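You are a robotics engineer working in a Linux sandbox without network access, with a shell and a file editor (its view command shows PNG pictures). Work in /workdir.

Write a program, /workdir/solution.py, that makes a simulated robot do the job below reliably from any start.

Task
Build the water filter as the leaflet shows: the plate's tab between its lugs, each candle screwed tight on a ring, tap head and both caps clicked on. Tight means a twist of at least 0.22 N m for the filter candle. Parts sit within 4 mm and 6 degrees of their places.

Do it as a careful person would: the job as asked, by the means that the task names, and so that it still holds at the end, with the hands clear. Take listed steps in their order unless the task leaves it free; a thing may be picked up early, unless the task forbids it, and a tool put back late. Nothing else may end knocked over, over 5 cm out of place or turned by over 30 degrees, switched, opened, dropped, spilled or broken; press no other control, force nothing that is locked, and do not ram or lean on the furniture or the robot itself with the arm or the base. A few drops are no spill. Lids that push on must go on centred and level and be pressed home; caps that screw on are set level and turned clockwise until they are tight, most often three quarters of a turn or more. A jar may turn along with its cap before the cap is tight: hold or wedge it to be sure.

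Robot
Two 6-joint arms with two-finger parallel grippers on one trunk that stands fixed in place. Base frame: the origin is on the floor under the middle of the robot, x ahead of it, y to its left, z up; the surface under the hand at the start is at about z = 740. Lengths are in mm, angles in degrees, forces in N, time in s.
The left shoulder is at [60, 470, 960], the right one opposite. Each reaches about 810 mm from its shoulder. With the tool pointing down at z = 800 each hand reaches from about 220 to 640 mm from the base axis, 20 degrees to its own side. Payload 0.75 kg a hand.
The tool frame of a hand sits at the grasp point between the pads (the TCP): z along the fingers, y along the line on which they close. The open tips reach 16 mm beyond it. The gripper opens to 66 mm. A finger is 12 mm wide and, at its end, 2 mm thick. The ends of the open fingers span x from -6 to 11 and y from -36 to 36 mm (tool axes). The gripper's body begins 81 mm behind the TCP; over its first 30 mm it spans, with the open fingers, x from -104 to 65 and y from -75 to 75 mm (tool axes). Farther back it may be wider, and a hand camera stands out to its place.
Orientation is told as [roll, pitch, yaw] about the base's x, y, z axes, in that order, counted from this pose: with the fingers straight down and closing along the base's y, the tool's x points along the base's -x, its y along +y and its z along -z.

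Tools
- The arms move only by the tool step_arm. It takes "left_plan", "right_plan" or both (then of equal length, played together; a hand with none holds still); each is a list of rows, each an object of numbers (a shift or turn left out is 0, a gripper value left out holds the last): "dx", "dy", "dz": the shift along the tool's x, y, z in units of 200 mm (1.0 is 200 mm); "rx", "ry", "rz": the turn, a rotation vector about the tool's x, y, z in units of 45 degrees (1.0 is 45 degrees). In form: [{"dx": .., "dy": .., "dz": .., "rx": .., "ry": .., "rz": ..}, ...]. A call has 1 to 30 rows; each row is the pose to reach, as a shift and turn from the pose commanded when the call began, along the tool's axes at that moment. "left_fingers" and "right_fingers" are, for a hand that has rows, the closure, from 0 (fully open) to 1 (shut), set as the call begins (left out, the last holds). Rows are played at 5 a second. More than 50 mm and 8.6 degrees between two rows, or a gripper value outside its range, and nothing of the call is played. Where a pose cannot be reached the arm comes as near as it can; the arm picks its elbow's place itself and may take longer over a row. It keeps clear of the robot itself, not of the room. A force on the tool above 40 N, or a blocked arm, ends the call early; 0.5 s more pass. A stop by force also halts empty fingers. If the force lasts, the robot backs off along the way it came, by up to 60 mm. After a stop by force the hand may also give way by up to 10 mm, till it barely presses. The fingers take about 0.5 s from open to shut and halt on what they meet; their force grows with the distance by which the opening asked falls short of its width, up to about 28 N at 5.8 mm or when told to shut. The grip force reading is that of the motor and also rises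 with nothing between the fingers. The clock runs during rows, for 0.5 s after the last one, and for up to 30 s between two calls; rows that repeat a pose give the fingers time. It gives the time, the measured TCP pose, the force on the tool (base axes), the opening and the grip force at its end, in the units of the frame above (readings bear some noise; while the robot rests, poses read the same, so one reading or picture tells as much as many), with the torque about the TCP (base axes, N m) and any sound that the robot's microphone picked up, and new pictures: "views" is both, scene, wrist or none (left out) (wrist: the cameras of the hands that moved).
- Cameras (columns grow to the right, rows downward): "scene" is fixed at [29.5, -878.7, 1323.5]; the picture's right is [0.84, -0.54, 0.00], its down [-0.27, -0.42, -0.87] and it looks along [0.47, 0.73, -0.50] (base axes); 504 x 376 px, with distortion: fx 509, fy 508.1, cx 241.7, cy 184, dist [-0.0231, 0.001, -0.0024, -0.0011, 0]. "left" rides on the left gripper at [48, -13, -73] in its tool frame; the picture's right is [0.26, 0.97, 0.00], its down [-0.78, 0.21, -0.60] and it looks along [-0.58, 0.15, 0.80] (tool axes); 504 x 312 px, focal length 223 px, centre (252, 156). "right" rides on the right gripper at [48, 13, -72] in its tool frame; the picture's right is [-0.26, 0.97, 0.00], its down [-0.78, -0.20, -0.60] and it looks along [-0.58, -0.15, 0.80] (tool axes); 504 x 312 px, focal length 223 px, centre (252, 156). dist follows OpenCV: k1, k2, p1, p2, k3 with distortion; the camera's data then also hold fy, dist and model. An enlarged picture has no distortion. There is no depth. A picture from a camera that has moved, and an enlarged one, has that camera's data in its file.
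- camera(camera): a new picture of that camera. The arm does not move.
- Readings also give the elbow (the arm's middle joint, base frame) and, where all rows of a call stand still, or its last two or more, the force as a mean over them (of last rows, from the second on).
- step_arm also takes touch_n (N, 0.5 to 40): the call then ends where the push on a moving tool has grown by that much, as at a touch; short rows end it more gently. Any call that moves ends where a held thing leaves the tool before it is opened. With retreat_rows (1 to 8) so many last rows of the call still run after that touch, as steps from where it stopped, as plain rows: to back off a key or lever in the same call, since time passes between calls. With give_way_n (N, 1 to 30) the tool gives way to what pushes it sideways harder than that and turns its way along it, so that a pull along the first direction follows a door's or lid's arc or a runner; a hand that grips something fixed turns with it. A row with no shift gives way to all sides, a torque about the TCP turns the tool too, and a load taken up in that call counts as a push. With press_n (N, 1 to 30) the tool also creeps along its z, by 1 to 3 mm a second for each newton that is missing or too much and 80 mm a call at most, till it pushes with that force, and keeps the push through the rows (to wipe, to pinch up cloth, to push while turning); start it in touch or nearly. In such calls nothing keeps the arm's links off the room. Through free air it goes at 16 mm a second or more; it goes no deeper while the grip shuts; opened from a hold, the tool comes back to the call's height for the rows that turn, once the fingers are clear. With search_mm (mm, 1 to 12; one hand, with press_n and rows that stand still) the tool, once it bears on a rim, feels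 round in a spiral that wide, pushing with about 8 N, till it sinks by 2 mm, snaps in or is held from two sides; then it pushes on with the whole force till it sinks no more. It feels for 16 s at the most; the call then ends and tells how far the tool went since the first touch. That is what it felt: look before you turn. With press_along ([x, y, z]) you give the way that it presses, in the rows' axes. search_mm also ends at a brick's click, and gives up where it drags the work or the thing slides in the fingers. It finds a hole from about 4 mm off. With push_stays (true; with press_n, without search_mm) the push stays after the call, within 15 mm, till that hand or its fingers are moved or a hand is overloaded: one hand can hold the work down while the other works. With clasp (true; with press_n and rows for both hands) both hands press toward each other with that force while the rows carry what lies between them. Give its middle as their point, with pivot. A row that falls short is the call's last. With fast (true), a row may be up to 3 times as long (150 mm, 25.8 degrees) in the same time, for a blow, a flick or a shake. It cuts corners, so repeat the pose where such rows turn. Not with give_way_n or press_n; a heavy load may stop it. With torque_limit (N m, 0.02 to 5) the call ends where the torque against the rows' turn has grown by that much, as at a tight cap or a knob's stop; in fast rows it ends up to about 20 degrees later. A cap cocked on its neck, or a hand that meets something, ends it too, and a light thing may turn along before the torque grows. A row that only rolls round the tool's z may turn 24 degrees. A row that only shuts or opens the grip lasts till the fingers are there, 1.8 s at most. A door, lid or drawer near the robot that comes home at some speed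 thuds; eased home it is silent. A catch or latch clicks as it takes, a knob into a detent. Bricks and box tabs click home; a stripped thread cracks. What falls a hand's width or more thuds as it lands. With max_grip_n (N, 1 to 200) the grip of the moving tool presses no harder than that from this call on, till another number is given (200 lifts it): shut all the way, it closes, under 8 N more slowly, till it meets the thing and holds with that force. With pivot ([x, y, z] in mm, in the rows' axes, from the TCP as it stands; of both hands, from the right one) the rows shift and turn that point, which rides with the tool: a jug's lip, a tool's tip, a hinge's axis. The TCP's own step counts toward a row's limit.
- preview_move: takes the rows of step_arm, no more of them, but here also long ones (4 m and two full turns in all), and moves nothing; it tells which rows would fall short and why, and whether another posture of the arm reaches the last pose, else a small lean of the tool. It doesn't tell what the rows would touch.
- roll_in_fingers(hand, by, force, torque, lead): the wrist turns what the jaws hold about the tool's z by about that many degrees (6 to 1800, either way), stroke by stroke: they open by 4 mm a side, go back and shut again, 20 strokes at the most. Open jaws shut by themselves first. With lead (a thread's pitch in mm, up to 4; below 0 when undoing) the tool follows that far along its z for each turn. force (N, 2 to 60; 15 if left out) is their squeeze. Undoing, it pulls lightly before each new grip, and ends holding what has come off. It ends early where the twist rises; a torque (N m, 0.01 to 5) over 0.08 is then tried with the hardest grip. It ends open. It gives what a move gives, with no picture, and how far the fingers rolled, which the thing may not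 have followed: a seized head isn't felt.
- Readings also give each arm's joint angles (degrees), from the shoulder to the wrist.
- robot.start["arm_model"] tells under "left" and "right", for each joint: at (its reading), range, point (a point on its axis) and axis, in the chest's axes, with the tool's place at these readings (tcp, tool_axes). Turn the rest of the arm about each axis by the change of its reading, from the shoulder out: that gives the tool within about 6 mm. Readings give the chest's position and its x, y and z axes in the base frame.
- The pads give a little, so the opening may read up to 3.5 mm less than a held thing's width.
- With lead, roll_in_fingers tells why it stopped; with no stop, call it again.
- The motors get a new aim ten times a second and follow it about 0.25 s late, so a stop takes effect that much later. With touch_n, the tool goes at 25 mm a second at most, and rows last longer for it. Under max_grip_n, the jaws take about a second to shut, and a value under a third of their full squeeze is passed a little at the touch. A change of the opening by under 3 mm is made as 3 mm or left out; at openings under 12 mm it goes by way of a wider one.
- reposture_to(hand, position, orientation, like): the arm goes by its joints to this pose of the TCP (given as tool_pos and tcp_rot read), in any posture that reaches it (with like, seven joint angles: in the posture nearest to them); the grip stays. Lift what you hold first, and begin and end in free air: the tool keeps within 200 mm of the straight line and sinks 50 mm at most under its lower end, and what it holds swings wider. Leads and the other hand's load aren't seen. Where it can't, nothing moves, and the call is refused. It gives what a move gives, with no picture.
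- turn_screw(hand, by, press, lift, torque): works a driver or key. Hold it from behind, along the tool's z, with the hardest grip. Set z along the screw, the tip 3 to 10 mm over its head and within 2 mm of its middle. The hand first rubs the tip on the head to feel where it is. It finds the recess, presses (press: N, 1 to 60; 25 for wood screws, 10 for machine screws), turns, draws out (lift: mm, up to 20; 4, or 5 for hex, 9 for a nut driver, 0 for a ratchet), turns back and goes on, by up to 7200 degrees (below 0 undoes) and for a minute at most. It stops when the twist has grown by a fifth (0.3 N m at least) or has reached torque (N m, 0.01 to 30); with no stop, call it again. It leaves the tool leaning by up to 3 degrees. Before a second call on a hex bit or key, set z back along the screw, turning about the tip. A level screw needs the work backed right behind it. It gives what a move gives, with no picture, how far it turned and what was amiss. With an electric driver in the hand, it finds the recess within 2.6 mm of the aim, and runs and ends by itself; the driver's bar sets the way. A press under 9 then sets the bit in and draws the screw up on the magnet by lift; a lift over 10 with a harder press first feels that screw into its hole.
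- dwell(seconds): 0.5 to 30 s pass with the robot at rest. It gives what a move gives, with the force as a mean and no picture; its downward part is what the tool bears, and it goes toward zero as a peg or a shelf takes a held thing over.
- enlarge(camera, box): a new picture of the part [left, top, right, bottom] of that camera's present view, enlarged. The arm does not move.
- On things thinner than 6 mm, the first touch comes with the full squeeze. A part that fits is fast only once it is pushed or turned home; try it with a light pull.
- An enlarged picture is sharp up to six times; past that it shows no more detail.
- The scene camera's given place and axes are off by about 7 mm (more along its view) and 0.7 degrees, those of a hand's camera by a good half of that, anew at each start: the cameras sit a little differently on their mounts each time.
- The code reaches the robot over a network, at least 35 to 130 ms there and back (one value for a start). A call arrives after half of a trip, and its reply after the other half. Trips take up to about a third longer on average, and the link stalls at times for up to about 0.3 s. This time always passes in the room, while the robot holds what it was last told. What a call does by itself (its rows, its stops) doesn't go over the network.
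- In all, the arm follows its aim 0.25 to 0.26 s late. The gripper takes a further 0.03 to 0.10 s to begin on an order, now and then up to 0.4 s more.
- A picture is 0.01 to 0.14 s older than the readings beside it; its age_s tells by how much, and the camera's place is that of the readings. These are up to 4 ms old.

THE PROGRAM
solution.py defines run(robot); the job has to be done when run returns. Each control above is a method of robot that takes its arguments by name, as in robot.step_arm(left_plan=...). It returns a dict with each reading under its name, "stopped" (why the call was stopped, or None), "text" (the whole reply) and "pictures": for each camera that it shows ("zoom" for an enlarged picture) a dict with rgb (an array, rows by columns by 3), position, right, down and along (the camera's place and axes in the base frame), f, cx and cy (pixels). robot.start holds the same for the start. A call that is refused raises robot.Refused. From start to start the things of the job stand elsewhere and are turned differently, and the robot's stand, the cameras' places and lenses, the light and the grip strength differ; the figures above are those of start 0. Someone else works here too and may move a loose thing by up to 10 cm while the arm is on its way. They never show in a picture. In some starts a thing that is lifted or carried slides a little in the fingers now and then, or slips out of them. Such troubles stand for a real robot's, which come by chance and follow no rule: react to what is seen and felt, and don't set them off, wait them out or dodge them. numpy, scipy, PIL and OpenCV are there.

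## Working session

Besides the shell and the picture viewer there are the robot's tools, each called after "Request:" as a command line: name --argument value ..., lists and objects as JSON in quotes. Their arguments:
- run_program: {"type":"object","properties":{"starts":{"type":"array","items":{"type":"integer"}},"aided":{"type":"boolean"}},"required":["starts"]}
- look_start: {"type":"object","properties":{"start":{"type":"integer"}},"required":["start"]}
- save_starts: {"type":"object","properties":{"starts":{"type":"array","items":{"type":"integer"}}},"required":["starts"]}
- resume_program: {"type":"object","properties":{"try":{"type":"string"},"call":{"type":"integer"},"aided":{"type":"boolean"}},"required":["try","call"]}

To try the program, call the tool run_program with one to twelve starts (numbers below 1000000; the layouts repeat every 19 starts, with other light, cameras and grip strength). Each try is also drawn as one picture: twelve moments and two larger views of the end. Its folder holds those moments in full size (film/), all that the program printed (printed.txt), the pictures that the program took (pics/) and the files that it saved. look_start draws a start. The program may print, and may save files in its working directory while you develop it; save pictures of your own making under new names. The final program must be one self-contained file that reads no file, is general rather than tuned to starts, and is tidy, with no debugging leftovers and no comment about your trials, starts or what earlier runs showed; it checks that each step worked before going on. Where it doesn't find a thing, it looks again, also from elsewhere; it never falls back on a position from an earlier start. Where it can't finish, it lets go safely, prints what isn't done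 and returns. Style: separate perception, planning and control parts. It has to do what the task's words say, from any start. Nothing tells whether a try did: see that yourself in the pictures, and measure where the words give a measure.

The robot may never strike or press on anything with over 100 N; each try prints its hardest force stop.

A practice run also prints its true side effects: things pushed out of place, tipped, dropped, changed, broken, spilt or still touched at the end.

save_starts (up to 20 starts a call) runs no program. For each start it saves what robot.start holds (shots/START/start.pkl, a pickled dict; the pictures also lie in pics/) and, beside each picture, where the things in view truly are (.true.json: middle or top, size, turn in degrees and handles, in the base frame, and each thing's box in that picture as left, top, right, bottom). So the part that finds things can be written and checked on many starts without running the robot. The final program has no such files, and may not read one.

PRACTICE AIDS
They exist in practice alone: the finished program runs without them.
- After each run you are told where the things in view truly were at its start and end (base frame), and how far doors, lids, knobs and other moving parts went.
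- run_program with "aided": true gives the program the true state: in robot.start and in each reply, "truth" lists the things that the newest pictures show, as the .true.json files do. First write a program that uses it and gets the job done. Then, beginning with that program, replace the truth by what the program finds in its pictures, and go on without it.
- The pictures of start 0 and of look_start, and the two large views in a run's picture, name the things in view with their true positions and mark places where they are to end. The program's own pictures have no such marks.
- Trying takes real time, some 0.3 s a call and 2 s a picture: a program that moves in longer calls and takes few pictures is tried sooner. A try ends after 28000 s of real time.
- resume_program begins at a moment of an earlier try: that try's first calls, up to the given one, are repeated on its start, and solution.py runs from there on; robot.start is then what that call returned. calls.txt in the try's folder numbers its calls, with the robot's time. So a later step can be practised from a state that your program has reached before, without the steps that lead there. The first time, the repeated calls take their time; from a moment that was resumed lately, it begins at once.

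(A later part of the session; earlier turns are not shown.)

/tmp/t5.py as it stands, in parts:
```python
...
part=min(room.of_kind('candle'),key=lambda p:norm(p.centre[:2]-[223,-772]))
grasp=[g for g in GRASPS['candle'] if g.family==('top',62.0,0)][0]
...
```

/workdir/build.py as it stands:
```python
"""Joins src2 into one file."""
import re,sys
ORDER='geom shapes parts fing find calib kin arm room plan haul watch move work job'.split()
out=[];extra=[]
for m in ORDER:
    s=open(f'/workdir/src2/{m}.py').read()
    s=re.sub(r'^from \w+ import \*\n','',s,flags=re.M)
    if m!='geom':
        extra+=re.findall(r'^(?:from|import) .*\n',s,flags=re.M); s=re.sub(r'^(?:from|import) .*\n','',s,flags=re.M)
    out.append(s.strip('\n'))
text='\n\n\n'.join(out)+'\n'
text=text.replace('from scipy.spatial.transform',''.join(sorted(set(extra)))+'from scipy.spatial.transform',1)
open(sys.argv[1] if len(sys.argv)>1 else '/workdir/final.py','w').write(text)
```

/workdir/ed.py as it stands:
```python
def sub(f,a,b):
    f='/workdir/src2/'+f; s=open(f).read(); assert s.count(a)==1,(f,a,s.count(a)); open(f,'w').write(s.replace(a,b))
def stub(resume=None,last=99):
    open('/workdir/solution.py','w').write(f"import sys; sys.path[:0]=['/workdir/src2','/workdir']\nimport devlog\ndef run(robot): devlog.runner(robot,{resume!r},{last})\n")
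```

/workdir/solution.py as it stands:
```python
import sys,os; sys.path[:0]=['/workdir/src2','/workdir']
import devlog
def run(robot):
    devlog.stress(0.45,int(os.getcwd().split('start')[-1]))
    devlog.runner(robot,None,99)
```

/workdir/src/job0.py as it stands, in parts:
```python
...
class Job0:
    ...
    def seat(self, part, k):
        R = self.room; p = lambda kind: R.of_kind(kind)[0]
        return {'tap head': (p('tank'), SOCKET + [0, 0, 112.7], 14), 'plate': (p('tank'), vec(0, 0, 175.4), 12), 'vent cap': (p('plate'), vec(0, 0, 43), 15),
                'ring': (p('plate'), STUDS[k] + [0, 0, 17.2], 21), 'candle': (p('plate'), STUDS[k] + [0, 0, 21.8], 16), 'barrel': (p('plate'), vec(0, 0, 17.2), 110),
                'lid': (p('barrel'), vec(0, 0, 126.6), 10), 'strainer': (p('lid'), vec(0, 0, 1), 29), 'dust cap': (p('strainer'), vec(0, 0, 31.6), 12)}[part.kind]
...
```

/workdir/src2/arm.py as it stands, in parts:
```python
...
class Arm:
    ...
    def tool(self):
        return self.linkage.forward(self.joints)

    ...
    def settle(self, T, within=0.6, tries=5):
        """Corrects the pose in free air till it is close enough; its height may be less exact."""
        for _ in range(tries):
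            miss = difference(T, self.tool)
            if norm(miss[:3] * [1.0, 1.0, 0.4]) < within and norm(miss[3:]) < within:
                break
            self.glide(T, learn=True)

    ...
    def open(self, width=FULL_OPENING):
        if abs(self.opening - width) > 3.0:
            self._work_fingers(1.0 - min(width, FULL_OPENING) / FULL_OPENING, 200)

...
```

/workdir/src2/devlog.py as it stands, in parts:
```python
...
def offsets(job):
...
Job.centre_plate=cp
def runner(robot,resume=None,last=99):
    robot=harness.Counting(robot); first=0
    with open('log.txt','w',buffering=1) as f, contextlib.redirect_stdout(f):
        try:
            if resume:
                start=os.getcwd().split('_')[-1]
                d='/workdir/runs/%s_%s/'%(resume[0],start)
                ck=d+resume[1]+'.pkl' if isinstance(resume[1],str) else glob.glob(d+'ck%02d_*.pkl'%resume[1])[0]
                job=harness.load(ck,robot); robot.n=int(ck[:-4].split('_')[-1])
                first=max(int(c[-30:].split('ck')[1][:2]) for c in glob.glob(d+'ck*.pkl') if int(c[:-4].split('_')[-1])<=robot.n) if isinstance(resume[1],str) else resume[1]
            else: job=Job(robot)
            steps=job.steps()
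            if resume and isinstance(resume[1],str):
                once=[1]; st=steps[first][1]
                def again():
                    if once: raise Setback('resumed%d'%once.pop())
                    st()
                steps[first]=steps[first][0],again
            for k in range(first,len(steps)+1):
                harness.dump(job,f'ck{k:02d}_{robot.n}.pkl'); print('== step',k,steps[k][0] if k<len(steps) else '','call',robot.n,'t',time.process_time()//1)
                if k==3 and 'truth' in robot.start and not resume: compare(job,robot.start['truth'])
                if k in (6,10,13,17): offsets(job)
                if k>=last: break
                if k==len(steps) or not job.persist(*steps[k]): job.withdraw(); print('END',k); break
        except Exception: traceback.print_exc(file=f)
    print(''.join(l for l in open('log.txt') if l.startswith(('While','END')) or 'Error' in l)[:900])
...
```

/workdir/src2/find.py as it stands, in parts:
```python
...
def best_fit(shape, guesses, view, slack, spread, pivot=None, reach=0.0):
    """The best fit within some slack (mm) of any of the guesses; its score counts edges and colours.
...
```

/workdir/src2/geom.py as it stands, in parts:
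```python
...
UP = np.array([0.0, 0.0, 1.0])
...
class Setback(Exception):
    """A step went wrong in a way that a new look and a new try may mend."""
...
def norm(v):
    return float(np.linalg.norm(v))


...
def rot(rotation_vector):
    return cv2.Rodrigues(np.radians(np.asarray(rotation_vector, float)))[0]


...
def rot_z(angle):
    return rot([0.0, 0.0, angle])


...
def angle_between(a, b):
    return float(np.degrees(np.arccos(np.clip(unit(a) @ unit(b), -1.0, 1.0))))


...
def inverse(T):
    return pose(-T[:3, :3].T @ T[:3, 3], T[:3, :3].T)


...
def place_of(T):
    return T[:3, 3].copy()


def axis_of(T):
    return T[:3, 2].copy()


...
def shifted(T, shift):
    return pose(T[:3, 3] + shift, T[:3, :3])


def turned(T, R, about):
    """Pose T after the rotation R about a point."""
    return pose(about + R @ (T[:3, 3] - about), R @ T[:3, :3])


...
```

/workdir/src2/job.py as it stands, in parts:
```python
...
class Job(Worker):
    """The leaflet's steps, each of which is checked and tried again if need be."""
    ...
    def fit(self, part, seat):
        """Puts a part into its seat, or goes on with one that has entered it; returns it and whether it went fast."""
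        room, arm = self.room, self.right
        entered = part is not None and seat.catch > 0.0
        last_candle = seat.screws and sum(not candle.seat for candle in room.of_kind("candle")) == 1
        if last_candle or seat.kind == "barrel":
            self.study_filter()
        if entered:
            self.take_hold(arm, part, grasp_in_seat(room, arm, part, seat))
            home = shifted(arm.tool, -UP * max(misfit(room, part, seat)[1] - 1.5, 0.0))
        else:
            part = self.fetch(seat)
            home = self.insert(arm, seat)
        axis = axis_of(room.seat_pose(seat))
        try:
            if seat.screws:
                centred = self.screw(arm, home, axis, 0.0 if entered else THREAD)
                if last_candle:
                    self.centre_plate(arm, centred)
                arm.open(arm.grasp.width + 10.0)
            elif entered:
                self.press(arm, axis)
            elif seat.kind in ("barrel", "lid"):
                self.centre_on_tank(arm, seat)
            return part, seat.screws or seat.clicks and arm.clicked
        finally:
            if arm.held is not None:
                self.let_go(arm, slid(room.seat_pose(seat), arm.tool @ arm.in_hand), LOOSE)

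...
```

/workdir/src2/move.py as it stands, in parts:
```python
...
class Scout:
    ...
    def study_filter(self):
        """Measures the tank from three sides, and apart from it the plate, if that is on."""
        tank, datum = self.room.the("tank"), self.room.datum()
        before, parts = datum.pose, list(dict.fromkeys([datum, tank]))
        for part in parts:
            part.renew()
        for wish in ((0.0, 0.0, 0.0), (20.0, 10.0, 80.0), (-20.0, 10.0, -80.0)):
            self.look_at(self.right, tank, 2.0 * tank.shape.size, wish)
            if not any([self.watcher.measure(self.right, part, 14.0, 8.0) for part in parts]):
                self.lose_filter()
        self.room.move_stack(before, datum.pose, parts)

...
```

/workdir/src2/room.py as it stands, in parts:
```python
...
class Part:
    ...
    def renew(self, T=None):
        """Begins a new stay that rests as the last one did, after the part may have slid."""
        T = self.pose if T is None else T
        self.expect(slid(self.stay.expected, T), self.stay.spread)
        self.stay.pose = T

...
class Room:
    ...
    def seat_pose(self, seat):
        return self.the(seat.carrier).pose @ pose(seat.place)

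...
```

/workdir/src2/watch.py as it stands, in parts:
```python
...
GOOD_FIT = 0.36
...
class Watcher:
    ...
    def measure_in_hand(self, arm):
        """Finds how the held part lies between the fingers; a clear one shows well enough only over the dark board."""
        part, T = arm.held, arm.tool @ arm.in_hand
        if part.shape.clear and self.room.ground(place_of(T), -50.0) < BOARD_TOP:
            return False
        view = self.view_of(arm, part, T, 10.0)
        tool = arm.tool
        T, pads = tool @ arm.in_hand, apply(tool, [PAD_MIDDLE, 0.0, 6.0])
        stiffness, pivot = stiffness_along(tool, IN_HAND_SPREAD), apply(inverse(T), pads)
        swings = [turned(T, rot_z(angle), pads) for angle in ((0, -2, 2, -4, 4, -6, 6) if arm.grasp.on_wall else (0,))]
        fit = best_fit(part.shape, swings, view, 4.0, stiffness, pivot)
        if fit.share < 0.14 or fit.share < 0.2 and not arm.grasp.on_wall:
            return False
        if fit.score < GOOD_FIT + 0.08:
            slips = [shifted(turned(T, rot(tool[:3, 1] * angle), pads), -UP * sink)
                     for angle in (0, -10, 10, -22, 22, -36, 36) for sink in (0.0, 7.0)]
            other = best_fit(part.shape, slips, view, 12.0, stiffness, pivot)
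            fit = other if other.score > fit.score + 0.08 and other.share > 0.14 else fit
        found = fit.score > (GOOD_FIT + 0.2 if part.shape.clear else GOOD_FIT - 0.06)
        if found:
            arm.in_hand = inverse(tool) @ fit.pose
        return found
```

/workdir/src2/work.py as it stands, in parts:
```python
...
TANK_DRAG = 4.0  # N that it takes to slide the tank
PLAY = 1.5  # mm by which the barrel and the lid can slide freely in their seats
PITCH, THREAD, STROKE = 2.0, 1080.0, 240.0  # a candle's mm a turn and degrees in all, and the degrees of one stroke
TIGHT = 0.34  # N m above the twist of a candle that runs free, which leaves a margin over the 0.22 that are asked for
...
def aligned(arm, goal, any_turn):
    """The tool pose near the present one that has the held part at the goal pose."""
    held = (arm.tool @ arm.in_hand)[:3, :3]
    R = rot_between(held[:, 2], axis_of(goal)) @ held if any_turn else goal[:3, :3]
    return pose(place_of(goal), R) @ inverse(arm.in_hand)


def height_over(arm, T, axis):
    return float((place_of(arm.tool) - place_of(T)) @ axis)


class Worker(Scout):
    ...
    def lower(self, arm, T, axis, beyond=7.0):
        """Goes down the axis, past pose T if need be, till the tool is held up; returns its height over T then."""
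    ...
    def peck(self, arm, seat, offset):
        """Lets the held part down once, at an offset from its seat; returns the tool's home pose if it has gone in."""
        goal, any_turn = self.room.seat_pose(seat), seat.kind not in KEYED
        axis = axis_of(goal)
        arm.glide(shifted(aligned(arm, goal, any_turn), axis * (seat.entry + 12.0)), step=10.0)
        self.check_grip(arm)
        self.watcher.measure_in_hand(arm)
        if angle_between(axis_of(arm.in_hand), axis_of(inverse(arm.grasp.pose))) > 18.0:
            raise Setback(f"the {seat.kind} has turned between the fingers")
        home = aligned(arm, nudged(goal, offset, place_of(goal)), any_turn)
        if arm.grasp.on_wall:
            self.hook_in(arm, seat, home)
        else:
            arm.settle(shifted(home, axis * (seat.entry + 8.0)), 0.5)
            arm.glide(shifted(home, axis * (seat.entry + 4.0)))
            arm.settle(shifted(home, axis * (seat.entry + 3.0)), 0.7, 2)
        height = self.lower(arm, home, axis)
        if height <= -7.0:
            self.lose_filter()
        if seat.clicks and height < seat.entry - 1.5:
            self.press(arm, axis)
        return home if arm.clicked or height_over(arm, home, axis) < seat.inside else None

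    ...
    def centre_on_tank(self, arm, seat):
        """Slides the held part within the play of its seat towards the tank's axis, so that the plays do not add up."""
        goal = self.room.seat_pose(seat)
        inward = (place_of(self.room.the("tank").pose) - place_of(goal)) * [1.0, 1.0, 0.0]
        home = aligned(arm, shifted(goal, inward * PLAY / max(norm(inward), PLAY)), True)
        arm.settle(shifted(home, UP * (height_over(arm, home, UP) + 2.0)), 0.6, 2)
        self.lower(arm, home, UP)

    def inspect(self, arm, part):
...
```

```bash
cd /workdir; python3 - <<'E'
from ed import *
sub('watch.py','''        swings = [turned(T, rot_z(angle), pads) for angle in ((0, -2, 2, -4, 4, -6, 6) if arm.grasp.on_wall else (0,))]
        fit = best_fit(part.shape, swings, view, 4.0, stiffness, pivot)
        if fit.share < 0.14 or fit.share < 0.2 and not arm.grasp.on_wall:
            return False
        if fit.score < GOOD_FIT + 0.08:
            slips = [shifted(turned(T, rot(tool[:3, 1] * angle), pads), -UP * sink)
                     for angle in (0, -10, 10, -22, 22, -36, 36) for sink in (0.0, 7.0)]
            other = best_fit(part.shape, slips, view, 12.0, stiffness, pivot)
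            fit = other if other.score > fit.score + 0.08 and other.share > 0.14 else fit
        found = fit.score > (GOOD_FIT + 0.2 if part.shape.clear else GOOD_FIT - 0.06)
''','''        swings = [turned(T, rot_z(angle), pads) for angle in ((0, -2, 2, -4, 4, -6, 6) if on_wall else (0,))]
        fit = best_fit(part.shape, swings, view, 4.0, stiffness, pivot)
        shown = fit.share >= (0.14 if on_wall else 0.2)
        if fit.score < GOOD_FIT + 0.08 and (shown or not on_wall):
            sinks = [sink for sink in (0.0, 7.0, 14.0, 21.0, 28.0) if sink < (8.0 if on_wall else 0.6 * part.shape.size)]
            slips = [shifted(turned(T, rot(tool[:3, 1] * angle), pads), -UP * sink)
                     for angle in (0, -10, 10, -22, 22, -36, 36) for sink in (sinks[:2] if angle else sinks)]
            other = best_fit(part.shape, slips, view, 12.0, stiffness, pivot)
            if other.score > fit.score + 0.08 and other.share > 0.14:
                fit, shown = other, shown or other.score > GOOD_FIT + 0.14
        found = shown and fit.score > (GOOD_FIT + 0.2 if part.shape.clear else GOOD_FIT - 0.06)
''')
sub('watch.py','''        part, T = arm.held, arm.tool @ arm.in_hand
        if part.shape.clear''','''        part, T, on_wall = arm.held, arm.tool @ arm.in_hand, arm.grasp.on_wall
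        if part.shape.clear''')
sub('work.py','''        if angle_between(axis_of(arm.in_hand), axis_of(inverse(arm.grasp.pose))) > 18.0:
            raise Setback(f"the {seat.kind} has turned between the fingers")
''','''        now, planned = inverse(arm.in_hand), arm.grasp.pose
        if angle_between(now[2, :3], planned[2, :3]) > 18.0 or now[2, 3] > planned[2, 3] + 14.0:
            raise Setback(f"the {seat.kind} has slid between the fingers")
''')
sub('work.py','''PLAY = 1.5  # mm by which the barrel and the lid can slide freely in their seats
''','''PLAY = {"barrel": 1.5, "lid": 1.5, "dust cap": 3.5}  # mm by which a fitted part can slide freely across the filter
''')
sub('work.py','''        """Slides the held part within the play of its seat towards the tank's axis, so that the plays do not add up."""
        goal = self.room.seat_pose(seat)
        inward = (place_of(self.room.the("tank").pose) - place_of(goal)) * [1.0, 1.0, 0.0]
        home = aligned(arm, shifted(goal, inward * PLAY / max(norm(inward), PLAY)), True)
        arm.settle(shifted(home, UP * (height_over(arm, home, UP) + 2.0)), 0.6, 2)
        self.lower(arm, home, UP)
''','''        """Slides the held part and what it is fast to towards the tank's axis, so that the plays do not add up."""
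        goal, carrier = self.room.seat_pose(seat), self.room.the(seat.carrier)
        inward = (place_of(self.room.the("tank").pose) - place_of(goal)) * [1.0, 1.0, 0.0]
        inward *= PLAY[seat.kind] / max(norm(inward), PLAY[seat.kind])
        home = aligned(arm, shifted(goal, inward), True)
        if seat.clicks:
            carrier.renew(shifted(carrier.pose, inward))
        arm.settle(shifted(home, UP * (height_over(arm, home, UP) + 2.0)), 0.6, 2)
        self.lower(arm, home, UP)
''')
sub('job.py','''        if last_candle or seat.kind == "barrel":''','''        if last_candle or seat.kind in ("barrel", "dust cap"):''')
sub('job.py','''            elif seat.kind in ("barrel", "lid"):
                self.centre_on_tank(arm, seat)
''','''            if seat.kind in PLAY and (arm.clicked or not seat.clicks):
                self.centre_on_tank(arm, seat)
''')
sub('move.py','''        """Measures the tank from three sides, and apart from it the plate, if that is on."""''','''        """Measures the tank from three sides, and apart from it the plate or the lid, if that is on."""''')
s=open('src2/devlog.py').read()
s=s.replace('''def runner(robot''','''_cot=Job.centre_on_tank
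def cot(s,arm,seat):
    if seat.kind=='dust cap':
        B=[inverse(s.room.the('tank').pose)@X for X in (s.room.the('lid').pose,s.room.the('strainer').pose,arm.tool@arm.in_hand)]
        print('COT believed lid/strainer/cap',*['(%.1f %.1f)'%tuple(X[:2,3]) for X in B]); offsets(s)
    _cot(s,arm,seat)
    if seat.kind=='dust cap': print('COT after','(%.1f %.1f)'%tuple((inverse(s.room.the('tank').pose)@arm.tool@arm.in_hand)[:2,3])); offsets(s)
Job.centre_on_tank=cot
def runner(robot''',1)
open('src2/devlog.py','w').write(s)
stub(('067',16),99)
E
python3 /tmp/t5.py 862 901 | grep now; python3 /tmp/t6.py | grep now; ls runs/067_start114/ck16*; cat src2/geom.py | grep -n "def axis_of" -A3
```

```text
  now True [ -2.5   2.5 -26.8  -0.    0.8  -0. ]
  now True [ 0.  -0.2 -0.  -0.2  0.1  0. ]
  now True [-0.3 -0.1 -5.   0.1  0.1 -1.7]
  now False [0. 0. 0. 0. 0. 0.]
  now False [0. 0. 0. 0. 0. 0.]
  now False [0. 0. 0. 0. 0. 0.]
runs/067_start114/ck16_1392.pkl
111:def axis_of(T):
112-    return T[:3, 2].copy()
113-
114-
```

Request:
resume_program --try "067_start114" --call 1392 --aided true

```text
start 114: the program ran to its end; ended at 2494 s after 91 calls; force stops 0; side effects: none; picture: runs/068_start114/film.png
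truly, at the start (base frame, mm): filter tank middle [483.0, -94.0, 848.0], turned -88.0 degrees; candle plate middle [514.0, 113.0, 780.0], turned -88.0 degrees; sealing ring middle [401.0, -212.0, 762.0], turned -88.0 degrees; sealing ring middle [403.0, -282.0, 762.0], turned -88.0 degrees; sealing ring middle [406.0, -352.0, 762.0], turned -88.0 degrees; filter barrel middle [571.0, -299.0, 819.0], turned -92.0 degrees; filter lid middle [359.0, 232.0, 766.0], turned -88.0 degrees; strainer cup middle [581.0, 346.0, 768.0], turned 53.0 degrees; filter candle middle [589.0, -439.0, 776.0], turned 11.0 degrees; filter candle middle [505.0, -441.0, 776.0], turned -34.0 degrees; filter candle middle [400.0, -433.0, 776.0], turned 108.0 degrees; dust cap middle [320.0, 97.0, 760.0], turned -13.0 degrees; tap head middle [338.0, -4.0, 766.0], turned -88.0 degrees; vent cap middle [351.0, -246.0, 761.0], turned -16.0 degrees; black work board middle [451.0, -95.0, 754.0], turned -88.0 degrees
truly, at the end (base frame, mm): filter tank middle [376.0, -658.0, 836.0], turned -56.0 degrees; candle plate middle [400.0, -642.0, 944.0], turned -57.0 degrees; filter barrel middle [406.0, -636.0, 1000.0], turned -149.0 degrees; filter lid middle [405.0, -634.0, 1074.0], turned 76.0 degrees; strainer cup middle [406.0, -634.0, 1082.0], turned -105.0 degrees; filter candle middle [446.0, -611.0, 989.0], turned -70.0 degrees; filter candle middle [367.0, -616.0, 989.0], turned 27.0 degrees; dust cap middle [406.0, -634.0, 1101.0], turned -111.0 degrees; tap head middle [302.0, -708.0, 868.0], turned -113.0 degrees
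While fitting the dust cap: the dust cap is not where it was.
END 17
```

```bash
cd /workdir; grep -v "^    g z" runs/068_start114/log.txt | cut -c1-170
```

```text
== step 16 fitting the dust cap call 1392 t 1.0
  m1 lid 0.80/0.68 d [-0.6  0.1 -0.8 -0.1  0.2  0. ] 0.1s
  m2 tank 0.66/0.53 d [ 0.1 -1.  -0.2 -0.  -0.   0.1] 0.1s
  m3 lid 0.78/0.47 d [ 0.   0.9  0.4  0.1  0.  -0. ] 0.1s
  m4 tank 0.65/0.53 d [ 0.6  0.5 -0.1  0.1  0.2  0.1] 0.1s
  m5 lid 0.77/0.53 d [ 0.5  0.1  0.3 -0.1  0.   0. ] 0.1s
  m6 tank 0.66/0.49 d [ 1.5 -0.7  0.1 -0.   0.2 -0.1] 0.1s
 > review ('dust cap', '[318.2 95.0 752.3 lean 0.1 yaw 0.2]')
  m7 dust cap 0.70/1.00 d [-0.2  0.1  0.4 -0.2 -0.1 -0. ] 0.1s
 < next_transfer ('right', '17.5', ('top', 2.5, 20), True) 1s
 > take_hold ('right', 'dust cap', ('top', 2.5, 20), '[318.0 95.1 752.3 lean 0.0 yaw 0.3]', 'call', 1405)
  m8 dust cap 0.01/0.90 d [-20.1   1.7   0.3   0.    0.1   0. ] 0.1s
While fitting the dust cap: the dust cap is not where it was.
  m9 dust cap 0.75/1.00 d [-0.4  0.6  0.7 -0.5  0.3 -0. ] 0.1s
  m10 dust cap 0.69/1.00 d [-0.6 -0.3 -0.2  0.7 -0.9  0. ] 0.1s
 < identify ('dust cap', True, 1, '[326.1 45.0 752.0 lean 0.0 yaw 0.0]', '[325.3 45.4 752.3 lean 0.1 yaw 0.1]') 1s
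  m11 lid 0.81/0.68 d [-0.3 -0.2 -0.2 -0.   0.1  0. ] 0.1s
  m12 tank 0.66/0.52 d [-0.6 -0.1 -0.1 -0.   0.   0. ] 0.1s
  m13 lid 0.79/0.48 d [-0.2  1.   0.2  0.3  0.  -0. ] 0.1s
  m14 tank 0.65/0.54 d [ 0.3  0.6 -0.1  0.1  0.1 -0.1] 0.1s
  m15 lid 0.74/0.53 d [ 0.6  0.   0.5 -0.1 -0.1  0. ] 0.1s
  m16 tank 0.63/0.49 d [ 1.  -0.7  0.2  0.   0.2 -0.1] 0.1s
 > review ('dust cap', '[325.3 45.5 752.3 lean 0.1 yaw 0.1]')
  m17 dust cap 0.71/1.00 d [-0.3  0.1  0.1 -0.1 -0.1 -0. ] 0.1s
 < next_transfer ('right', '14.7', ('top', 2.5, 10), True) 1s
 > take_hold ('right', 'dust cap', ('top', 2.5, 10), '[325.1 45.6 752.2 lean 0.0 yaw 0.1]', 'call', 1435)
  m18 dust cap 0.71/1.00 d [-1.  -0.2  0.1  0.2 -0.1  0. ] 0.1s
  m19 dust cap 0.69/1.00 d [-0.  -0.  -0.1  0.1 -0.   0. ] 0.0s
 < take_hold ('open', 54.2) 1s
  m20 hand dust cap 0.68/0.79 d [ 1.2  0.5 -0.1  0.4 -0.4  0.1] 0.1s
  m21 hand dust cap 0.67/0.78 d [ 0.   0.  -0.1  0.3  0.1 -0. ] 0.1s
  m22 lid 0.83/0.22 d [ 0.2 -0.3  0.1  0.  -0.1 -0.1] 0.0s
  m23 hand dust cap 0.66/0.78 d [ 0. -0. -0.  0. -0. -0.] 0.1s
 < lower 1.5 0s
 < press (True, ['heard: snap']) 0s
COT believed lid/strainer/cap (0.2 -1.7) (-0.2 -1.1) (-0.8 -1.1)
OFFS plat(-0.4 -0.5 y-1) barr(0.7 -1.5) lid(0.4 -3.7) stra(0.4 -3.7) cand(0.1 -0.9) cand(-0.4 0.2) cand(-1.1 -0.0) | believed plate (-0.1 -1.0 y-0.7)
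 < lower 1.9 0s
COT after (-0.0 -0.5)
OFFS plat(-0.4 -0.5 y-1) barr(0.7 -1.5) lid(0.4 -3.7) stra(0.2 -2.3) cand(0.1 -0.9) cand(-0.4 0.2) cand(-1.1 -0.0) | believed plate (-0.1 -1.0 y-0.7)
  m24 dust cap 0.64/1.00 d [-0.5  0.4  2.   0.9  0.8  0.3] 0.1s
  m25 lid 0.85/0.41 d [ 0.3 -0.4  0.3  0.1  0.2  0. ] 0.1s
  m26 dust cap 0.62/1.00 d [ 0.4  0.1  0.1 -0.8 -0.4 -0.1] 0.1s
  m27 lid 0.86/0.38 d [ 0.2  0.2  0.1  0.  -0.  -0. ] 0.1s
 < sits_well ('SEATED', 'dust cap', True, True, '[-1.1 -0.2 2.0 lean 0.7 yaw 0.7]') 0s
== step 17  call 1481 t 16.0
OFFS plat(0.2 0.3 y-1) barr(0.7 -1.5) lid(0.4 -3.7) stra(-0.4 -3.1) cand(0.1 -0.9) cand(-0.4 0.2) cand(-1.1 -0.0) | believed plate (-0.1 -1.0 y-0.7)
END 17
```

```bash
cd /workdir; python3 -c "
from ed import *
stub(None,99)"; python3 build.py /tmp/final.py; python3 lint.py /tmp/final.py; awk 'length>120' /tmp/final.py
```

```text
unused def run
unused arg edges _eye
unused arg edges _spacing
stored only set()
dups []
            sinks = [sink for sink in (0.0, 7.0, 14.0, 21.0, 28.0) if sink < (8.0 if on_wall else 0.6 * part.shape.size)]
```

Request:
run_program --starts '[120,121,122,123,124,125,126,127,128,129,130,131]' --aided true

```text
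start 120: the program ran to its end; ended at 2018 s after 1169 calls; force stops 0; side effects: none; picture: runs/069_start120/film.png
truly, at the start (base frame, mm): filter tank middle [511.0, 59.0, 848.0], turned 87.0 degrees; candle plate middle [531.0, 260.0, 780.0], turned -93.0 degrees; sealing ring middle [390.0, -54.0, 762.0], turned -93.0 degrees; sealing ring middle [387.0, -124.0, 762.0], turned -93.0 degrees; sealing ring middle [384.0, -194.0, 762.0], turned -93.0 degrees; filter barrel middle [520.0, -160.0, 819.0], turned -93.0 degrees; filter lid middle [386.0, 392.0, 766.0], turned -93.0 degrees; strainer cup middle [528.0, 423.0, 773.0], turned -175.0 degrees; filter candle middle [553.0, -317.0, 803.0], turned -93.0 degrees; filter candle middle [465.0, -303.0, 776.0], turned -45.0 degrees; filter candle middle [363.0, -308.0, 803.0], turned -93.0 degrees; dust cap middle [344.0, 249.0, 760.0], turned -93.0 degrees; tap head middle [345.0, 158.0, 766.0], turned -93.0 degrees; vent cap middle [348.0, -73.0, 761.0], turned -92.0 degrees; black work board middle [450.0, 58.0, 754.0], turned -93.0 degrees
truly, at the end (base frame, mm): filter tank middle [439.0, -516.0, 836.0], turned 21.0 degrees; candle plate middle [427.0, -488.0, 944.0], turned 21.0 degrees; filter barrel middle [423.0, -481.0, 1000.0], turned -45.0 degrees; filter lid middle [422.0, -480.0, 1074.0], turned 159.0 degrees; strainer cup middle [422.0, -480.0, 1082.0], turned 54.0 degrees; filter candle middle [407.0, -436.0, 989.0], turned -169.0 degrees; filter candle middle [395.0, -515.0, 989.0], turned -18.0 degrees; filter candle middle [469.0, -487.0, 989.0], turned -169.0 degrees; dust cap middle [422.0, -480.0, 1101.0], turned -173.0 degrees
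END 17

start 121: the program ran to its end; ended at 2202 s after 1334 calls; force stops 0; side effects: none; picture: runs/069_start121/film.png
truly, at the start (base frame, mm): filter tank middle [587.0, 35.0, 848.0], turned -88.0 degrees; candle plate middle [618.0, 241.0, 780.0], turned -88.0 degrees; sealing ring middle [505.0, -84.0, 762.0], turned -88.0 degrees; sealing ring middle [508.0, -154.0, 762.0], turned -88.0 degrees; sealing ring middle [511.0, -224.0, 762.0], turned -88.0 degrees; filter barrel middle [644.0, -178.0, 819.0], turned -88.0 degrees; filter lid middle [462.0, 360.0, 766.0], turned -88.0 degrees; strainer cup middle [681.0, 495.0, 765.0], turned -177.0 degrees; filter candle middle [692.0, -305.0, 776.0], turned 57.0 degrees; filter candle middle [595.0, -335.0, 803.0], turned -88.0 degrees; filter candle middle [500.0, -339.0, 803.0], turned -88.0 degrees; dust cap middle [458.0, 204.0, 760.0], turned 118.0 degrees; tap head middle [442.0, 124.0, 766.0], turned -88.0 degrees; vent cap middle [457.0, -122.0, 761.0], turned 86.0 degrees; black work board middle [555.0, 33.0, 754.0], turned -88.0 degrees
truly, at the end (base frame, mm): filter tank middle [442.0, -544.0, 836.0], turned -30.0 degrees; candle plate middle [458.0, -517.0, 944.0], turned -31.0 degrees; filter barrel middle [462.0, -510.0, 1000.0], turned -63.0 degrees; filter lid middle [461.0, -510.0, 1074.0], turned -147.0 degrees; strainer cup middle [461.0, -510.0, 1082.0], turned 174.0 degrees; filter candle middle [485.0, -550.0, 989.0], turned 127.0 degrees; filter candle middle [486.0, -470.0, 989.0], turned 55.0 degrees; filter candle middle [417.0, -509.0, 989.0], turned -143.0 degrees; dust cap middle [461.0, -510.0, 1101.0], turned 56.0 degrees; tap head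 middle [397.0, -621.0, 868.0], turned -87.0 degrees; vent cap middle [463.0, -510.0, 971.0], turned 28.0 degrees
While fitting the candle: the right arm stopped: stopped in row 7 (right hand): the held thing left the tool; the commanded pose is now the measured one.
END 17

start 122: the program ran to its end; ended at 1994 s after 1157 calls; force stops 0; side effects: none; picture: runs/069_start122/film.png
truly, at the start (base frame, mm): filter tank middle [475.0, -18.0, 848.0], turned -90.0 degrees; candle plate middle [514.0, 187.0, 780.0], turned -90.0 degrees; sealing ring middle [388.0, -133.0, 762.0], turned -90.0 degrees; sealing ring middle [389.0, -203.0, 762.0], turned -90.0 degrees; sealing ring middle [389.0, -273.0, 762.0], turned -90.0 degrees; filter barrel middle [548.0, -230.0, 819.0], turned 28.0 degrees; filter lid middle [340.0, 409.0, 764.0], turned -171.0 degrees; strainer cup middle [567.0, 344.0, 773.0], turned -36.0 degrees; filter candle middle [576.0, -383.0, 776.0], turned 111.0 degrees; filter candle middle [469.0, -388.0, 803.0], turned -90.0 degrees; filter candle middle [374.0, -388.0, 803.0], turned -90.0 degrees; dust cap middle [331.0, 154.0, 760.0], turned -54.0 degrees; tap head middle [333.0, 77.0, 766.0], turned -90.0 degrees; vent cap middle [318.0, -168.0, 761.0], turned -90.0 degrees; black work board middle [443.0, -18.0, 754.0], turned -90.0 degrees
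truly, at the end (base frame, mm): filter tank middle [388.0, -601.0, 836.0], turned -165.0 degrees; candle plate middle [395.0, -629.0, 944.0], turned -165.0 degrees; filter barrel middle [397.0, -638.0, 1000.0], turned -24.0 degrees; filter lid middle [397.0, -637.0, 1074.0], turned -49.0 degrees; strainer cup middle [396.0, -637.0, 1082.0], turned -172.0 degrees; filter candle middle [430.0, -606.0, 989.0], turned 0.0 degrees; filter candle middle [409.0, -683.0, 989.0], turned -174.0 degrees; filter candle middle [353.0, -626.0, 989.0], turned -141.0 degrees; dust cap middle [396.0, -637.0, 1101.0], turned -157.0 degrees; tap head middle [364.0, -515.0, 868.0], turned 151.0 degrees; vent cap middle [397.0, -638.0, 971.0], turned -56.0 degrees
END 17

start 123: the program ran to its end; ended at 2003 s after 1210 calls; force stops 0; side effects: none; picture: runs/069_start123/film.png
truly, at the start (base frame, mm): filter tank middle [482.0, 33.0, 848.0], turned -87.0 degrees; candle plate middle [511.0, 240.0, 780.0], turned -87.0 degrees; sealing ring middle [401.0, -86.0, 762.0], turned -87.0 degrees; sealing ring middle [405.0, -156.0, 762.0], turned -87.0 degrees; sealing ring middle [409.0, -226.0, 762.0], turned -87.0 degrees; filter barrel middle [600.0, -166.0, 819.0], turned 170.0 degrees; filter lid middle [354.0, 357.0, 766.0], turned -87.0 degrees; strainer cup middle [505.0, 441.0, 773.0], turned -44.0 degrees; filter candle middle [571.0, -347.0, 776.0], turned 90.0 degrees; filter candle middle [494.0, -337.0, 803.0], turned -87.0 degrees; filter candle middle [399.0, -342.0, 803.0], turned -87.0 degrees; dust cap middle [326.0, 210.0, 760.0], turned -87.0 degrees; tap head middle [336.0, 121.0, 766.0], turned -87.0 degrees; vent cap middle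 [333.0, -125.0, 761.0], turned -87.0 degrees; black work board middle [450.0, 31.0, 754.0], turned -87.0 degrees
truly, at the end (base frame, mm): filter tank middle [399.0, -554.0, 836.0], turned -160.0 degrees; candle plate middle [409.0, -584.0, 944.0], turned -160.0 degrees; filter barrel middle [412.0, -592.0, 1000.0], turned 96.0 degrees; filter lid middle [411.0, -591.0, 1074.0], turned 151.0 degrees; strainer cup middle [412.0, -590.0, 1082.0], turned 179.0 degrees; filter candle middle [367.0, -585.0, 989.0], turned -46.0 degrees; filter candle middle [428.0, -636.0, 989.0], turned -165.0 degrees; filter candle middle [442.0, -558.0, 989.0], turned -119.0 degrees; dust cap middle [412.0, -590.0, 1101.0], turned -172.0 degrees; tap head middle [368.0, -470.0, 868.0], turned 157.0 degrees; vent cap middle [412.0, -593.0, 971.0], turned -66.0 degrees
END 17

start 124: the program ran to its end; ended at 1913 s after 1187 calls; force stops 0; side effects: none; picture: runs/069_start124/film.png
truly, at the start (base frame, mm): filter tank middle [594.0, 90.0, 848.0], turned -90.0 degrees; candle plate middle [633.0, 295.0, 780.0], turned -90.0 degrees; sealing ring middle [508.0, -25.0, 762.0], turned -90.0 degrees; sealing ring middle [508.0, -95.0, 762.0], turned -90.0 degrees; sealing ring middle [509.0, -165.0, 762.0], turned -90.0 degrees; filter barrel middle [656.0, -135.0, 819.0], turned 158.0 degrees; filter lid middle [465.0, 507.0, 766.0], turned 163.0 degrees; strainer cup middle [685.0, 507.0, 773.0], turned 39.0 degrees; filter candle middle [684.0, -280.0, 803.0], turned -90.0 degrees; filter candle middle [596.0, -296.0, 776.0], turned 76.0 degrees; filter candle middle [494.0, -280.0, 803.0], turned -90.0 degrees; dust cap middle [447.0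, 274.0, 760.0], turned -90.0 degrees; tap head middle [452.0, 184.0, 766.0], turned -90.0 degrees; vent cap middle [438.0, -61.0, 761.0], turned -90.0 degrees; black work board middle [563.0, 90.0, 754.0], turned -90.0 degrees
truly, at the end (base frame, mm): filter tank middle [442.0, -486.0, 836.0], turned 157.0 degrees; candle plate middle [430.0, -512.0, 944.0], turned 157.0 degrees; filter barrel middle [425.0, -522.0, 1000.0], turned 112.0 degrees; filter lid middle [425.0, -521.0, 1074.0], turned 60.0 degrees; strainer cup middle [425.0, -521.0, 1082.0], turned -63.0 degrees; filter candle middle [472.0, -515.0, 989.0], turned 148.0 degrees; filter candle middle [399.0, -484.0, 989.0], turned 16.0 degrees; filter candle middle [408.0, -563.0, 989.0], turned -76.0 degrees; dust cap middle [425.0, -521.0, 1101.0], turned -147.0 degrees; tap head middle [477.0, -403.0, 868.0], turned 113.0 degrees
END 17

start 125: the program ran to its end; ended at 1981 s after 1185 calls; force stops 0; side effects: none; picture: runs/069_start125/film.png
truly, at the start (base frame, mm): filter tank middle [487.0, 12.0, 848.0], turned -88.0 degrees; candle plate middle [521.0, 218.0, 780.0], turned -88.0 degrees; sealing ring middle [404.0, -106.0, 762.0], turned -88.0 degrees; sealing ring middle [406.0, -176.0, 762.0], turned -88.0 degrees; sealing ring middle [408.0, -246.0, 762.0], turned -88.0 degrees; filter barrel middle [568.0, -195.0, 819.0], turned -110.0 degrees; filter lid middle [366.0, 338.0, 766.0], turned -88.0 degrees; strainer cup middle [532.0, 415.0, 773.0], turned -57.0 degrees; filter candle middle [586.0, -356.0, 803.0], turned -88.0 degrees; filter candle middle [497.0, -345.0, 776.0], turned 0.0 degrees; filter candle middle [396.0, -361.0, 803.0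], turned -88.0 degrees; dust cap middle [336.0, 193.0, 760.0], turned -88.0 degrees; tap head middle [343.0, 103.0, 766.0], turned -88.0 degrees; vent cap middle [335.0, -143.0, 761.0], turned -88.0 degrees; black work board middle [456.0, 11.0, 754.0], turned -88.0 degrees
truly, at the end (base frame, mm): filter tank middle [404.0, -567.0, 836.0], turned -164.0 degrees; candle plate middle [412.0, -596.0, 944.0], turned -164.0 degrees; filter barrel middle [415.0, -604.0, 1000.0], turned 109.0 degrees; filter lid middle [414.0, -603.0, 1074.0], turned 83.0 degrees; strainer cup middle [415.0, -604.0, 1082.0], turned 159.0 degrees; filter candle middle [369.0, -594.0, 989.0], turned -140.0 degrees; filter candle middle [427.0, -649.0, 989.0], turned -157.0 degrees; filter candle middle [446.0, -571.0, 989.0], turned -126.0 degrees; dust cap middle [415.0, -604.0, 1101.0], turned 174.0 degrees; tap head middle [379.0, -481.0, 868.0], turned 156.0 degrees; vent cap middle [414.0, -605.0, 971.0], turned -161.0 degrees
END 17

start 126: the program ran to its end; ended at 2069 s after 1238 calls; force stops 0; side effects: none; picture: runs/069_start126/film.png
truly, at the start (base frame, mm): filter tank middle [536.0, -10.0, 848.0], turned -88.0 degrees; candle plate middle [570.0, 196.0, 780.0], turned -88.0 degrees; sealing ring middle [453.0, -127.0, 762.0], turned -88.0 degrees; sealing ring middle [454.0, -197.0, 762.0], turned -88.0 degrees; sealing ring middle [456.0, -267.0, 762.0], turned -88.0 degrees; filter barrel middle [574.0, -249.0, 819.0], turned 1.0 degrees; filter lid middle [401.0, 404.0, 766.0], turned 177.0 degrees; strainer cup middle [631.0, 361.0, 773.0], turned -143.0 degrees; filter candle middle [634.0, -377.0, 803.0], turned -88.0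 degrees; filter candle middle [537.0, -397.0, 776.0], turned 149.0 degrees; filter candle middle [459.0, -382.0, 776.0], turned 85.0 degrees; dust cap middle [384.0, 171.0, 760.0], turned -88.0 degrees; tap head middle [392.0, 81.0, 766.0], turned -88.0 degrees; vent cap middle [397.0, -147.0, 761.0], turned 18.0 degrees; black work board middle [504.0, -11.0, 754.0], turned -88.0 degrees
truly, at the end (base frame, mm): filter tank middle [383.0, -605.0, 836.0], turned -166.0 degrees; candle plate middle [390.0, -634.0, 944.0], turned -167.0 degrees; filter barrel middle [392.0, -642.0, 1000.0], turned -100.0 degrees; filter lid middle [392.0, -641.0, 1074.0], turned 118.0 degrees; strainer cup middle [392.0, -641.0, 1082.0], turned 79.0 degrees; filter candle middle [348.0, -629.0, 989.0], turned -173.0 degrees; filter candle middle [426.0, -611.0, 989.0], turned 21.0 degrees; dust cap middle [392.0, -641.0, 1101.0], turned 167.0 degrees; tap head middle [361.0, -518.0, 868.0], turned 151.0 degrees; vent cap middle [392.0, -643.0, 971.0], turned -57.0 degrees
END 17

start 127: the program ran to its end; ended at 1982 s after 1166 calls; force stops 0; side effects: none; picture: runs/069_start127/film.png
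truly, at the start (base frame, mm): filter tank middle [468.0, -69.0, 848.0], turned -91.0 degrees; candle plate middle [511.0, 136.0, 780.0], turned -91.0 degrees; sealing ring middle [379.0, -182.0, 762.0], turned -91.0 degrees; sealing ring middle [378.0, -252.0, 762.0], turned -91.0 degrees; sealing ring middle [377.0, -322.0, 762.0], turned -91.0 degrees; filter barrel middle [531.0, -261.0, 819.0], turned -87.0 degrees; filter lid middle [363.0, 263.0, 766.0], turned -91.0 degrees; strainer cup middle [499.0, 323.0, 773.0], turned -55.0 degrees; filter candle middle [550.0, -440.0, 803.0], turned -91.0 degrees; filter candle middle [455.0, -438.0, 803.0], turned -91.0 degrees; filter candle middle [360.0, -437.0, 803.0], turned -91.0 degrees; dust cap middle [325.0, 119.0, 760.0], turned -91.0 degrees; tap head middle [328.0, 29.0, 766.0], turned -91.0 degrees; vent cap middle [289.0, -221.0, 761.0], turned 57.0 degrees; black work board middle [436.0, -68.0, 754.0], turned -91.0 degrees
truly, at the end (base frame, mm): filter tank middle [371.0, -647.0, 836.0], turned 174.0 degrees; candle plate middle [369.0, -678.0, 944.0], turned 174.0 degrees; filter barrel middle [368.0, -686.0, 1000.0], turned -173.0 degrees; filter lid middle [367.0, -686.0, 1074.0], turned 84.0 degrees; strainer cup middle [367.0, -686.0, 1082.0], turned 166.0 degrees; filter candle middle [331.0, -660.0, 989.0], turned -134.0 degrees; filter candle middle [411.0, -669.0, 989.0], turned -120.0 degrees; dust cap middle [367.0, -686.0, 1101.0], turned 175.0 degrees; tap head middle [381.0, -558.0, 869.0], turned 114.0 degrees; vent cap middle [368.0, -687.0, 971.0], turned -25.0 degrees
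While fitting the dust cap: the dust cap is not where it was.
END 17

start 128: the program ran to its end; ended at 2009 s after 1167 calls; force stops 0; side effects: none; picture: runs/069_start128/film.png
truly, at the start (base frame, mm): filter tank middle [464.0, -23.0, 848.0], turned -89.0 degrees; candle plate middle [501.0, 182.0, 780.0], turned -89.0 degrees; sealing ring middle [378.0, -139.0, 762.0], turned -89.0 degrees; sealing ring middle [379.0, -209.0, 762.0], turned -89.0 degrees; sealing ring middle [380.0, -279.0, 762.0], turned -89.0 degrees; filter barrel middle [507.0, -258.0, 819.0], turned 0.0 degrees; filter lid middle [369.0, 413.0, 764.0], turned -70.0 degrees; strainer cup middle [585.0, 420.0, 767.0], turned -110.0 degrees; filter candle middle [556.0, -392.0, 803.0], turned -89.0 degrees; filter candle middle [461.0, -393.0, 803.0], turned -89.0 degrees; filter candle middle [366.0, -394.0, 803.0], turned -89.0 degrees; dust cap middle [316.0, 178.0, 760.0], turned 0.0 degrees; tap head middle [321.0, 71.0, 766.0], turned -89.0 degrees; vent cap middle [324.0, -186.0, 761.0], turned 75.0 degrees; black work board middle [432.0, -23.0, 754.0], turned -89.0 degrees
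truly, at the end (base frame, mm): filter tank middle [389.0, -605.0, 836.0], turned -164.0 degrees; candle plate middle [398.0, -635.0, 944.0], turned -164.0 degrees; filter barrel middle [400.0, -643.0, 1000.0], turned -1.0 degrees; filter lid middle [400.0, -642.0, 1074.0], turned 43.0 degrees; strainer cup middle [401.0, -641.0, 1082.0], turned 68.0 degrees; filter candle middle [413.0, -688.0, 989.0], turned -149.0 degrees; filter candle middle [356.0, -633.0, 989.0], turned -138.0 degrees; filter candle middle [432.0, -611.0, 989.0], turned -129.0 degrees; dust cap middle [401.0, -641.0, 1101.0], turned -109.0 degrees; tap head middle [364.0, -519.0, 868.0], turned 155.0 degrees; vent cap middle [400.0, -644.0, 971.0], turned 83.0 degrees
While fitting the candle: the right arm stopped: stopped in row 8 (right hand): the held thing left the tool; the commanded pose is now the measured one.
While fitting the candle: the right arm stopped: stopped in row 7 (right hand): the held thing left the tool; the commanded pose is now the measured one.
END 17

start 129: the program ran to its end; ended at 1972 s after 1210 calls; force stops 0; side effects: none; picture: runs/069_start129/film.png
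truly, at the start (base frame, mm): filter tank middle [522.0, 98.0, 848.0], turned -87.0 degrees; candle plate middle [552.0, 305.0, 780.0], turned -87.0 degrees; sealing ring middle [441.0, -21.0, 762.0], turned -87.0 degrees; sealing ring middle [444.0, -91.0, 762.0], turned -87.0 degrees; sealing ring middle [447.0, -161.0, 762.0], turned -87.0 degrees; filter barrel middle [632.0, -133.0, 819.0], turned -91.0 degrees; filter lid middle [396.0, 423.0, 766.0], turned -87.0 degrees; strainer cup middle [600.0, 490.0, 773.0], turned 101.0 degrees; filter candle middle [627.0, -268.0, 803.0], turned -87.0 degrees; filter candle middle [532.0, -272.0, 803.0], turned -87.0 degrees; filter candle middle [437.0, -276.0, 803.0], turned -87.0 degrees; dust cap middle [384.0, 282.0, 760.0], turned 26.0 degrees; tap head middle [376.0, 187.0, 766.0], turned -87.0 degrees; vent cap middle [373.0, -59.0, 761.0], turned -87.0 degrees; black work board middle [491.0, 97.0, 754.0], turned -87.0 degrees
truly, at the end (base frame, mm): filter tank middle [404.0, -475.0, 836.0], turned -147.0 degrees; candle plate middle [420.0, -500.0, 944.0], turned -148.0 degrees; filter barrel middle [424.0, -507.0, 1000.0], turned 163.0 degrees; filter lid middle [423.0, -507.0, 1074.0], turned 174.0 degrees; strainer cup middle [423.0, -507.0, 1082.0], turned -11.0 degrees; filter candle middle [447.0, -467.0, 989.0], turned -95.0 degrees; filter candle middle [450.0, -547.0, 989.0], turned -169.0 degrees; filter candle middle [379.0, -510.0, 989.0], turned -122.0 degrees; dust cap middle [423.0, -506.0, 1101.0], turned -58.0 degrees; tap head middle [355.0, -400.0, 868.0], turned 140.0 degrees; vent cap middle [425.0, -508.0, 971.0], turned -24.0 degrees
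END 17

start 130: the program ran to its end; ended at 2077 s after 1248 calls; force stops 0; side effects: none; picture: runs/069_start130/film.png
truly, at the start (base frame, mm): filter tank middle [537.0, 83.0, 848.0], turned -92.0 degrees; candle plate middle [583.0, 287.0, 780.0], turned -92.0 degrees; sealing ring middle [447.0, -29.0, 762.0], turned -92.0 degrees; sealing ring middle [445.0, -99.0, 762.0], turned -92.0 degrees; sealing ring middle [442.0, -169.0, 762.0], turned -92.0 degrees; filter barrel middle [579.0, -133.0, 819.0], turned -92.0 degrees; filter lid middle [437.0, 417.0, 766.0], turned -92.0 degrees; strainer cup middle [632.0, 492.0, 773.0], turned -171.0 degrees; filter candle middle [613.0, -290.0, 803.0], turned -92.0 degrees; filter candle middle [504.0, -265.0, 776.0], turned 40.0 degrees; filter candle middle [424.0, -283.0, 803.0], turned -92.0 degrees; dust cap middle [382.0, 271.0, 760.0], turned -101.0 degrees; tap head middle [399.0, 183.0, 766.0], turned -92.0 degrees; vent cap middle [388.0, -45.0, 761.0], turned 134.0 degrees; black work board middle [506.0, 84.0, 754.0], turned -92.0 degrees
truly, at the end (base frame, mm): filter tank middle [421.0, -493.0, 836.0], turned -165.0 degrees; candle plate middle [430.0, -523.0, 944.0], turned -164.0 degrees; filter barrel middle [432.0, -530.0, 1000.0], turned 103.0 degrees; filter lid middle [432.0, -530.0, 1074.0], turned 158.0 degrees; strainer cup middle [432.0, -529.0, 1082.0], turned 59.0 degrees; filter candle middle [445.0, -575.0, 989.0], turned -144.0 degrees; filter candle middle [387.0, -520.0, 989.0], turned -5.0 degrees; filter candle middle [464.0, -498.0, 989.0], turned -129.0 degrees; dust cap middle [432.0, -529.0, 1101.0], turned 160.0 degrees; tap head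 middle [397.0, -406.0, 869.0], turned 103.0 degrees; vent cap middle [432.0, -531.0, 971.0], turned 60.0 degrees
END 17

start 131: the program ran to its end; ended at 2029 s after 1238 calls; force stops 0; side effects: none; picture: runs/069_start131/film.png
truly, at the start (base frame, mm): filter tank middle [475.0, 39.0, 848.0], turned -88.0 degrees; candle plate middle [506.0, 245.0, 780.0], turned -88.0 degrees; sealing ring middle [394.0, -80.0, 762.0], turned -88.0 degrees; sealing ring middle [397.0, -150.0, 762.0], turned -88.0 degrees; sealing ring middle [400.0, -220.0, 762.0], turned -88.0 degrees; filter barrel middle [584.0, -168.0, 819.0], turned -21.0 degrees; filter lid middle [350.0, 364.0, 766.0], turned -88.0 degrees; strainer cup middle [591.0, 457.0, 773.0], turned 74.0 degrees; filter candle middle [579.0, -327.0, 803.0], turned -88.0 degrees; filter candle middle [481.0, -350.0, 776.0], turned -21.0 degrees; filter candle middle [389.0, -335.0, 803.0], turned -88.0 degrees; dust cap middle [321.0, 217.0, 760.0], turned -88.0 degrees; tap head middle [330.0, 128.0, 766.0], turned -88.0 degrees; vent cap middle [325.0, -118.0, 761.0], turned -88.0 degrees; black work board middle [444.0, 37.0, 754.0], turned -88.0 degrees
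truly, at the end (base frame, mm): filter tank middle [396.0, -547.0, 836.0], turned -164.0 degrees; candle plate middle [405.0, -575.0, 944.0], turned -164.0 degrees; filter barrel middle [408.0, -583.0, 1000.0], turned -29.0 degrees; filter lid middle [408.0, -583.0, 1074.0], turned 149.0 degrees; strainer cup middle [407.0, -583.0, 1082.0], turned -65.0 degrees; filter candle middle [362.0, -572.0, 989.0], turned -95.0 degrees; filter candle middle [420.0, -628.0, 989.0], turned -24.0 degrees; filter candle middle [439.0, -551.0, 989.0], turned -126.0 degrees; dust cap middle [407.0, -583.0, 1101.0], turned 179.0 degrees; tap head middle [371.0, -461.0, 868.0], turned 123.0 degrees; vent cap middle [407.0, -583.0, 971.0], turned -162.0 degrees
While fitting the strainer: the strainer is not where it was.
END 17
```

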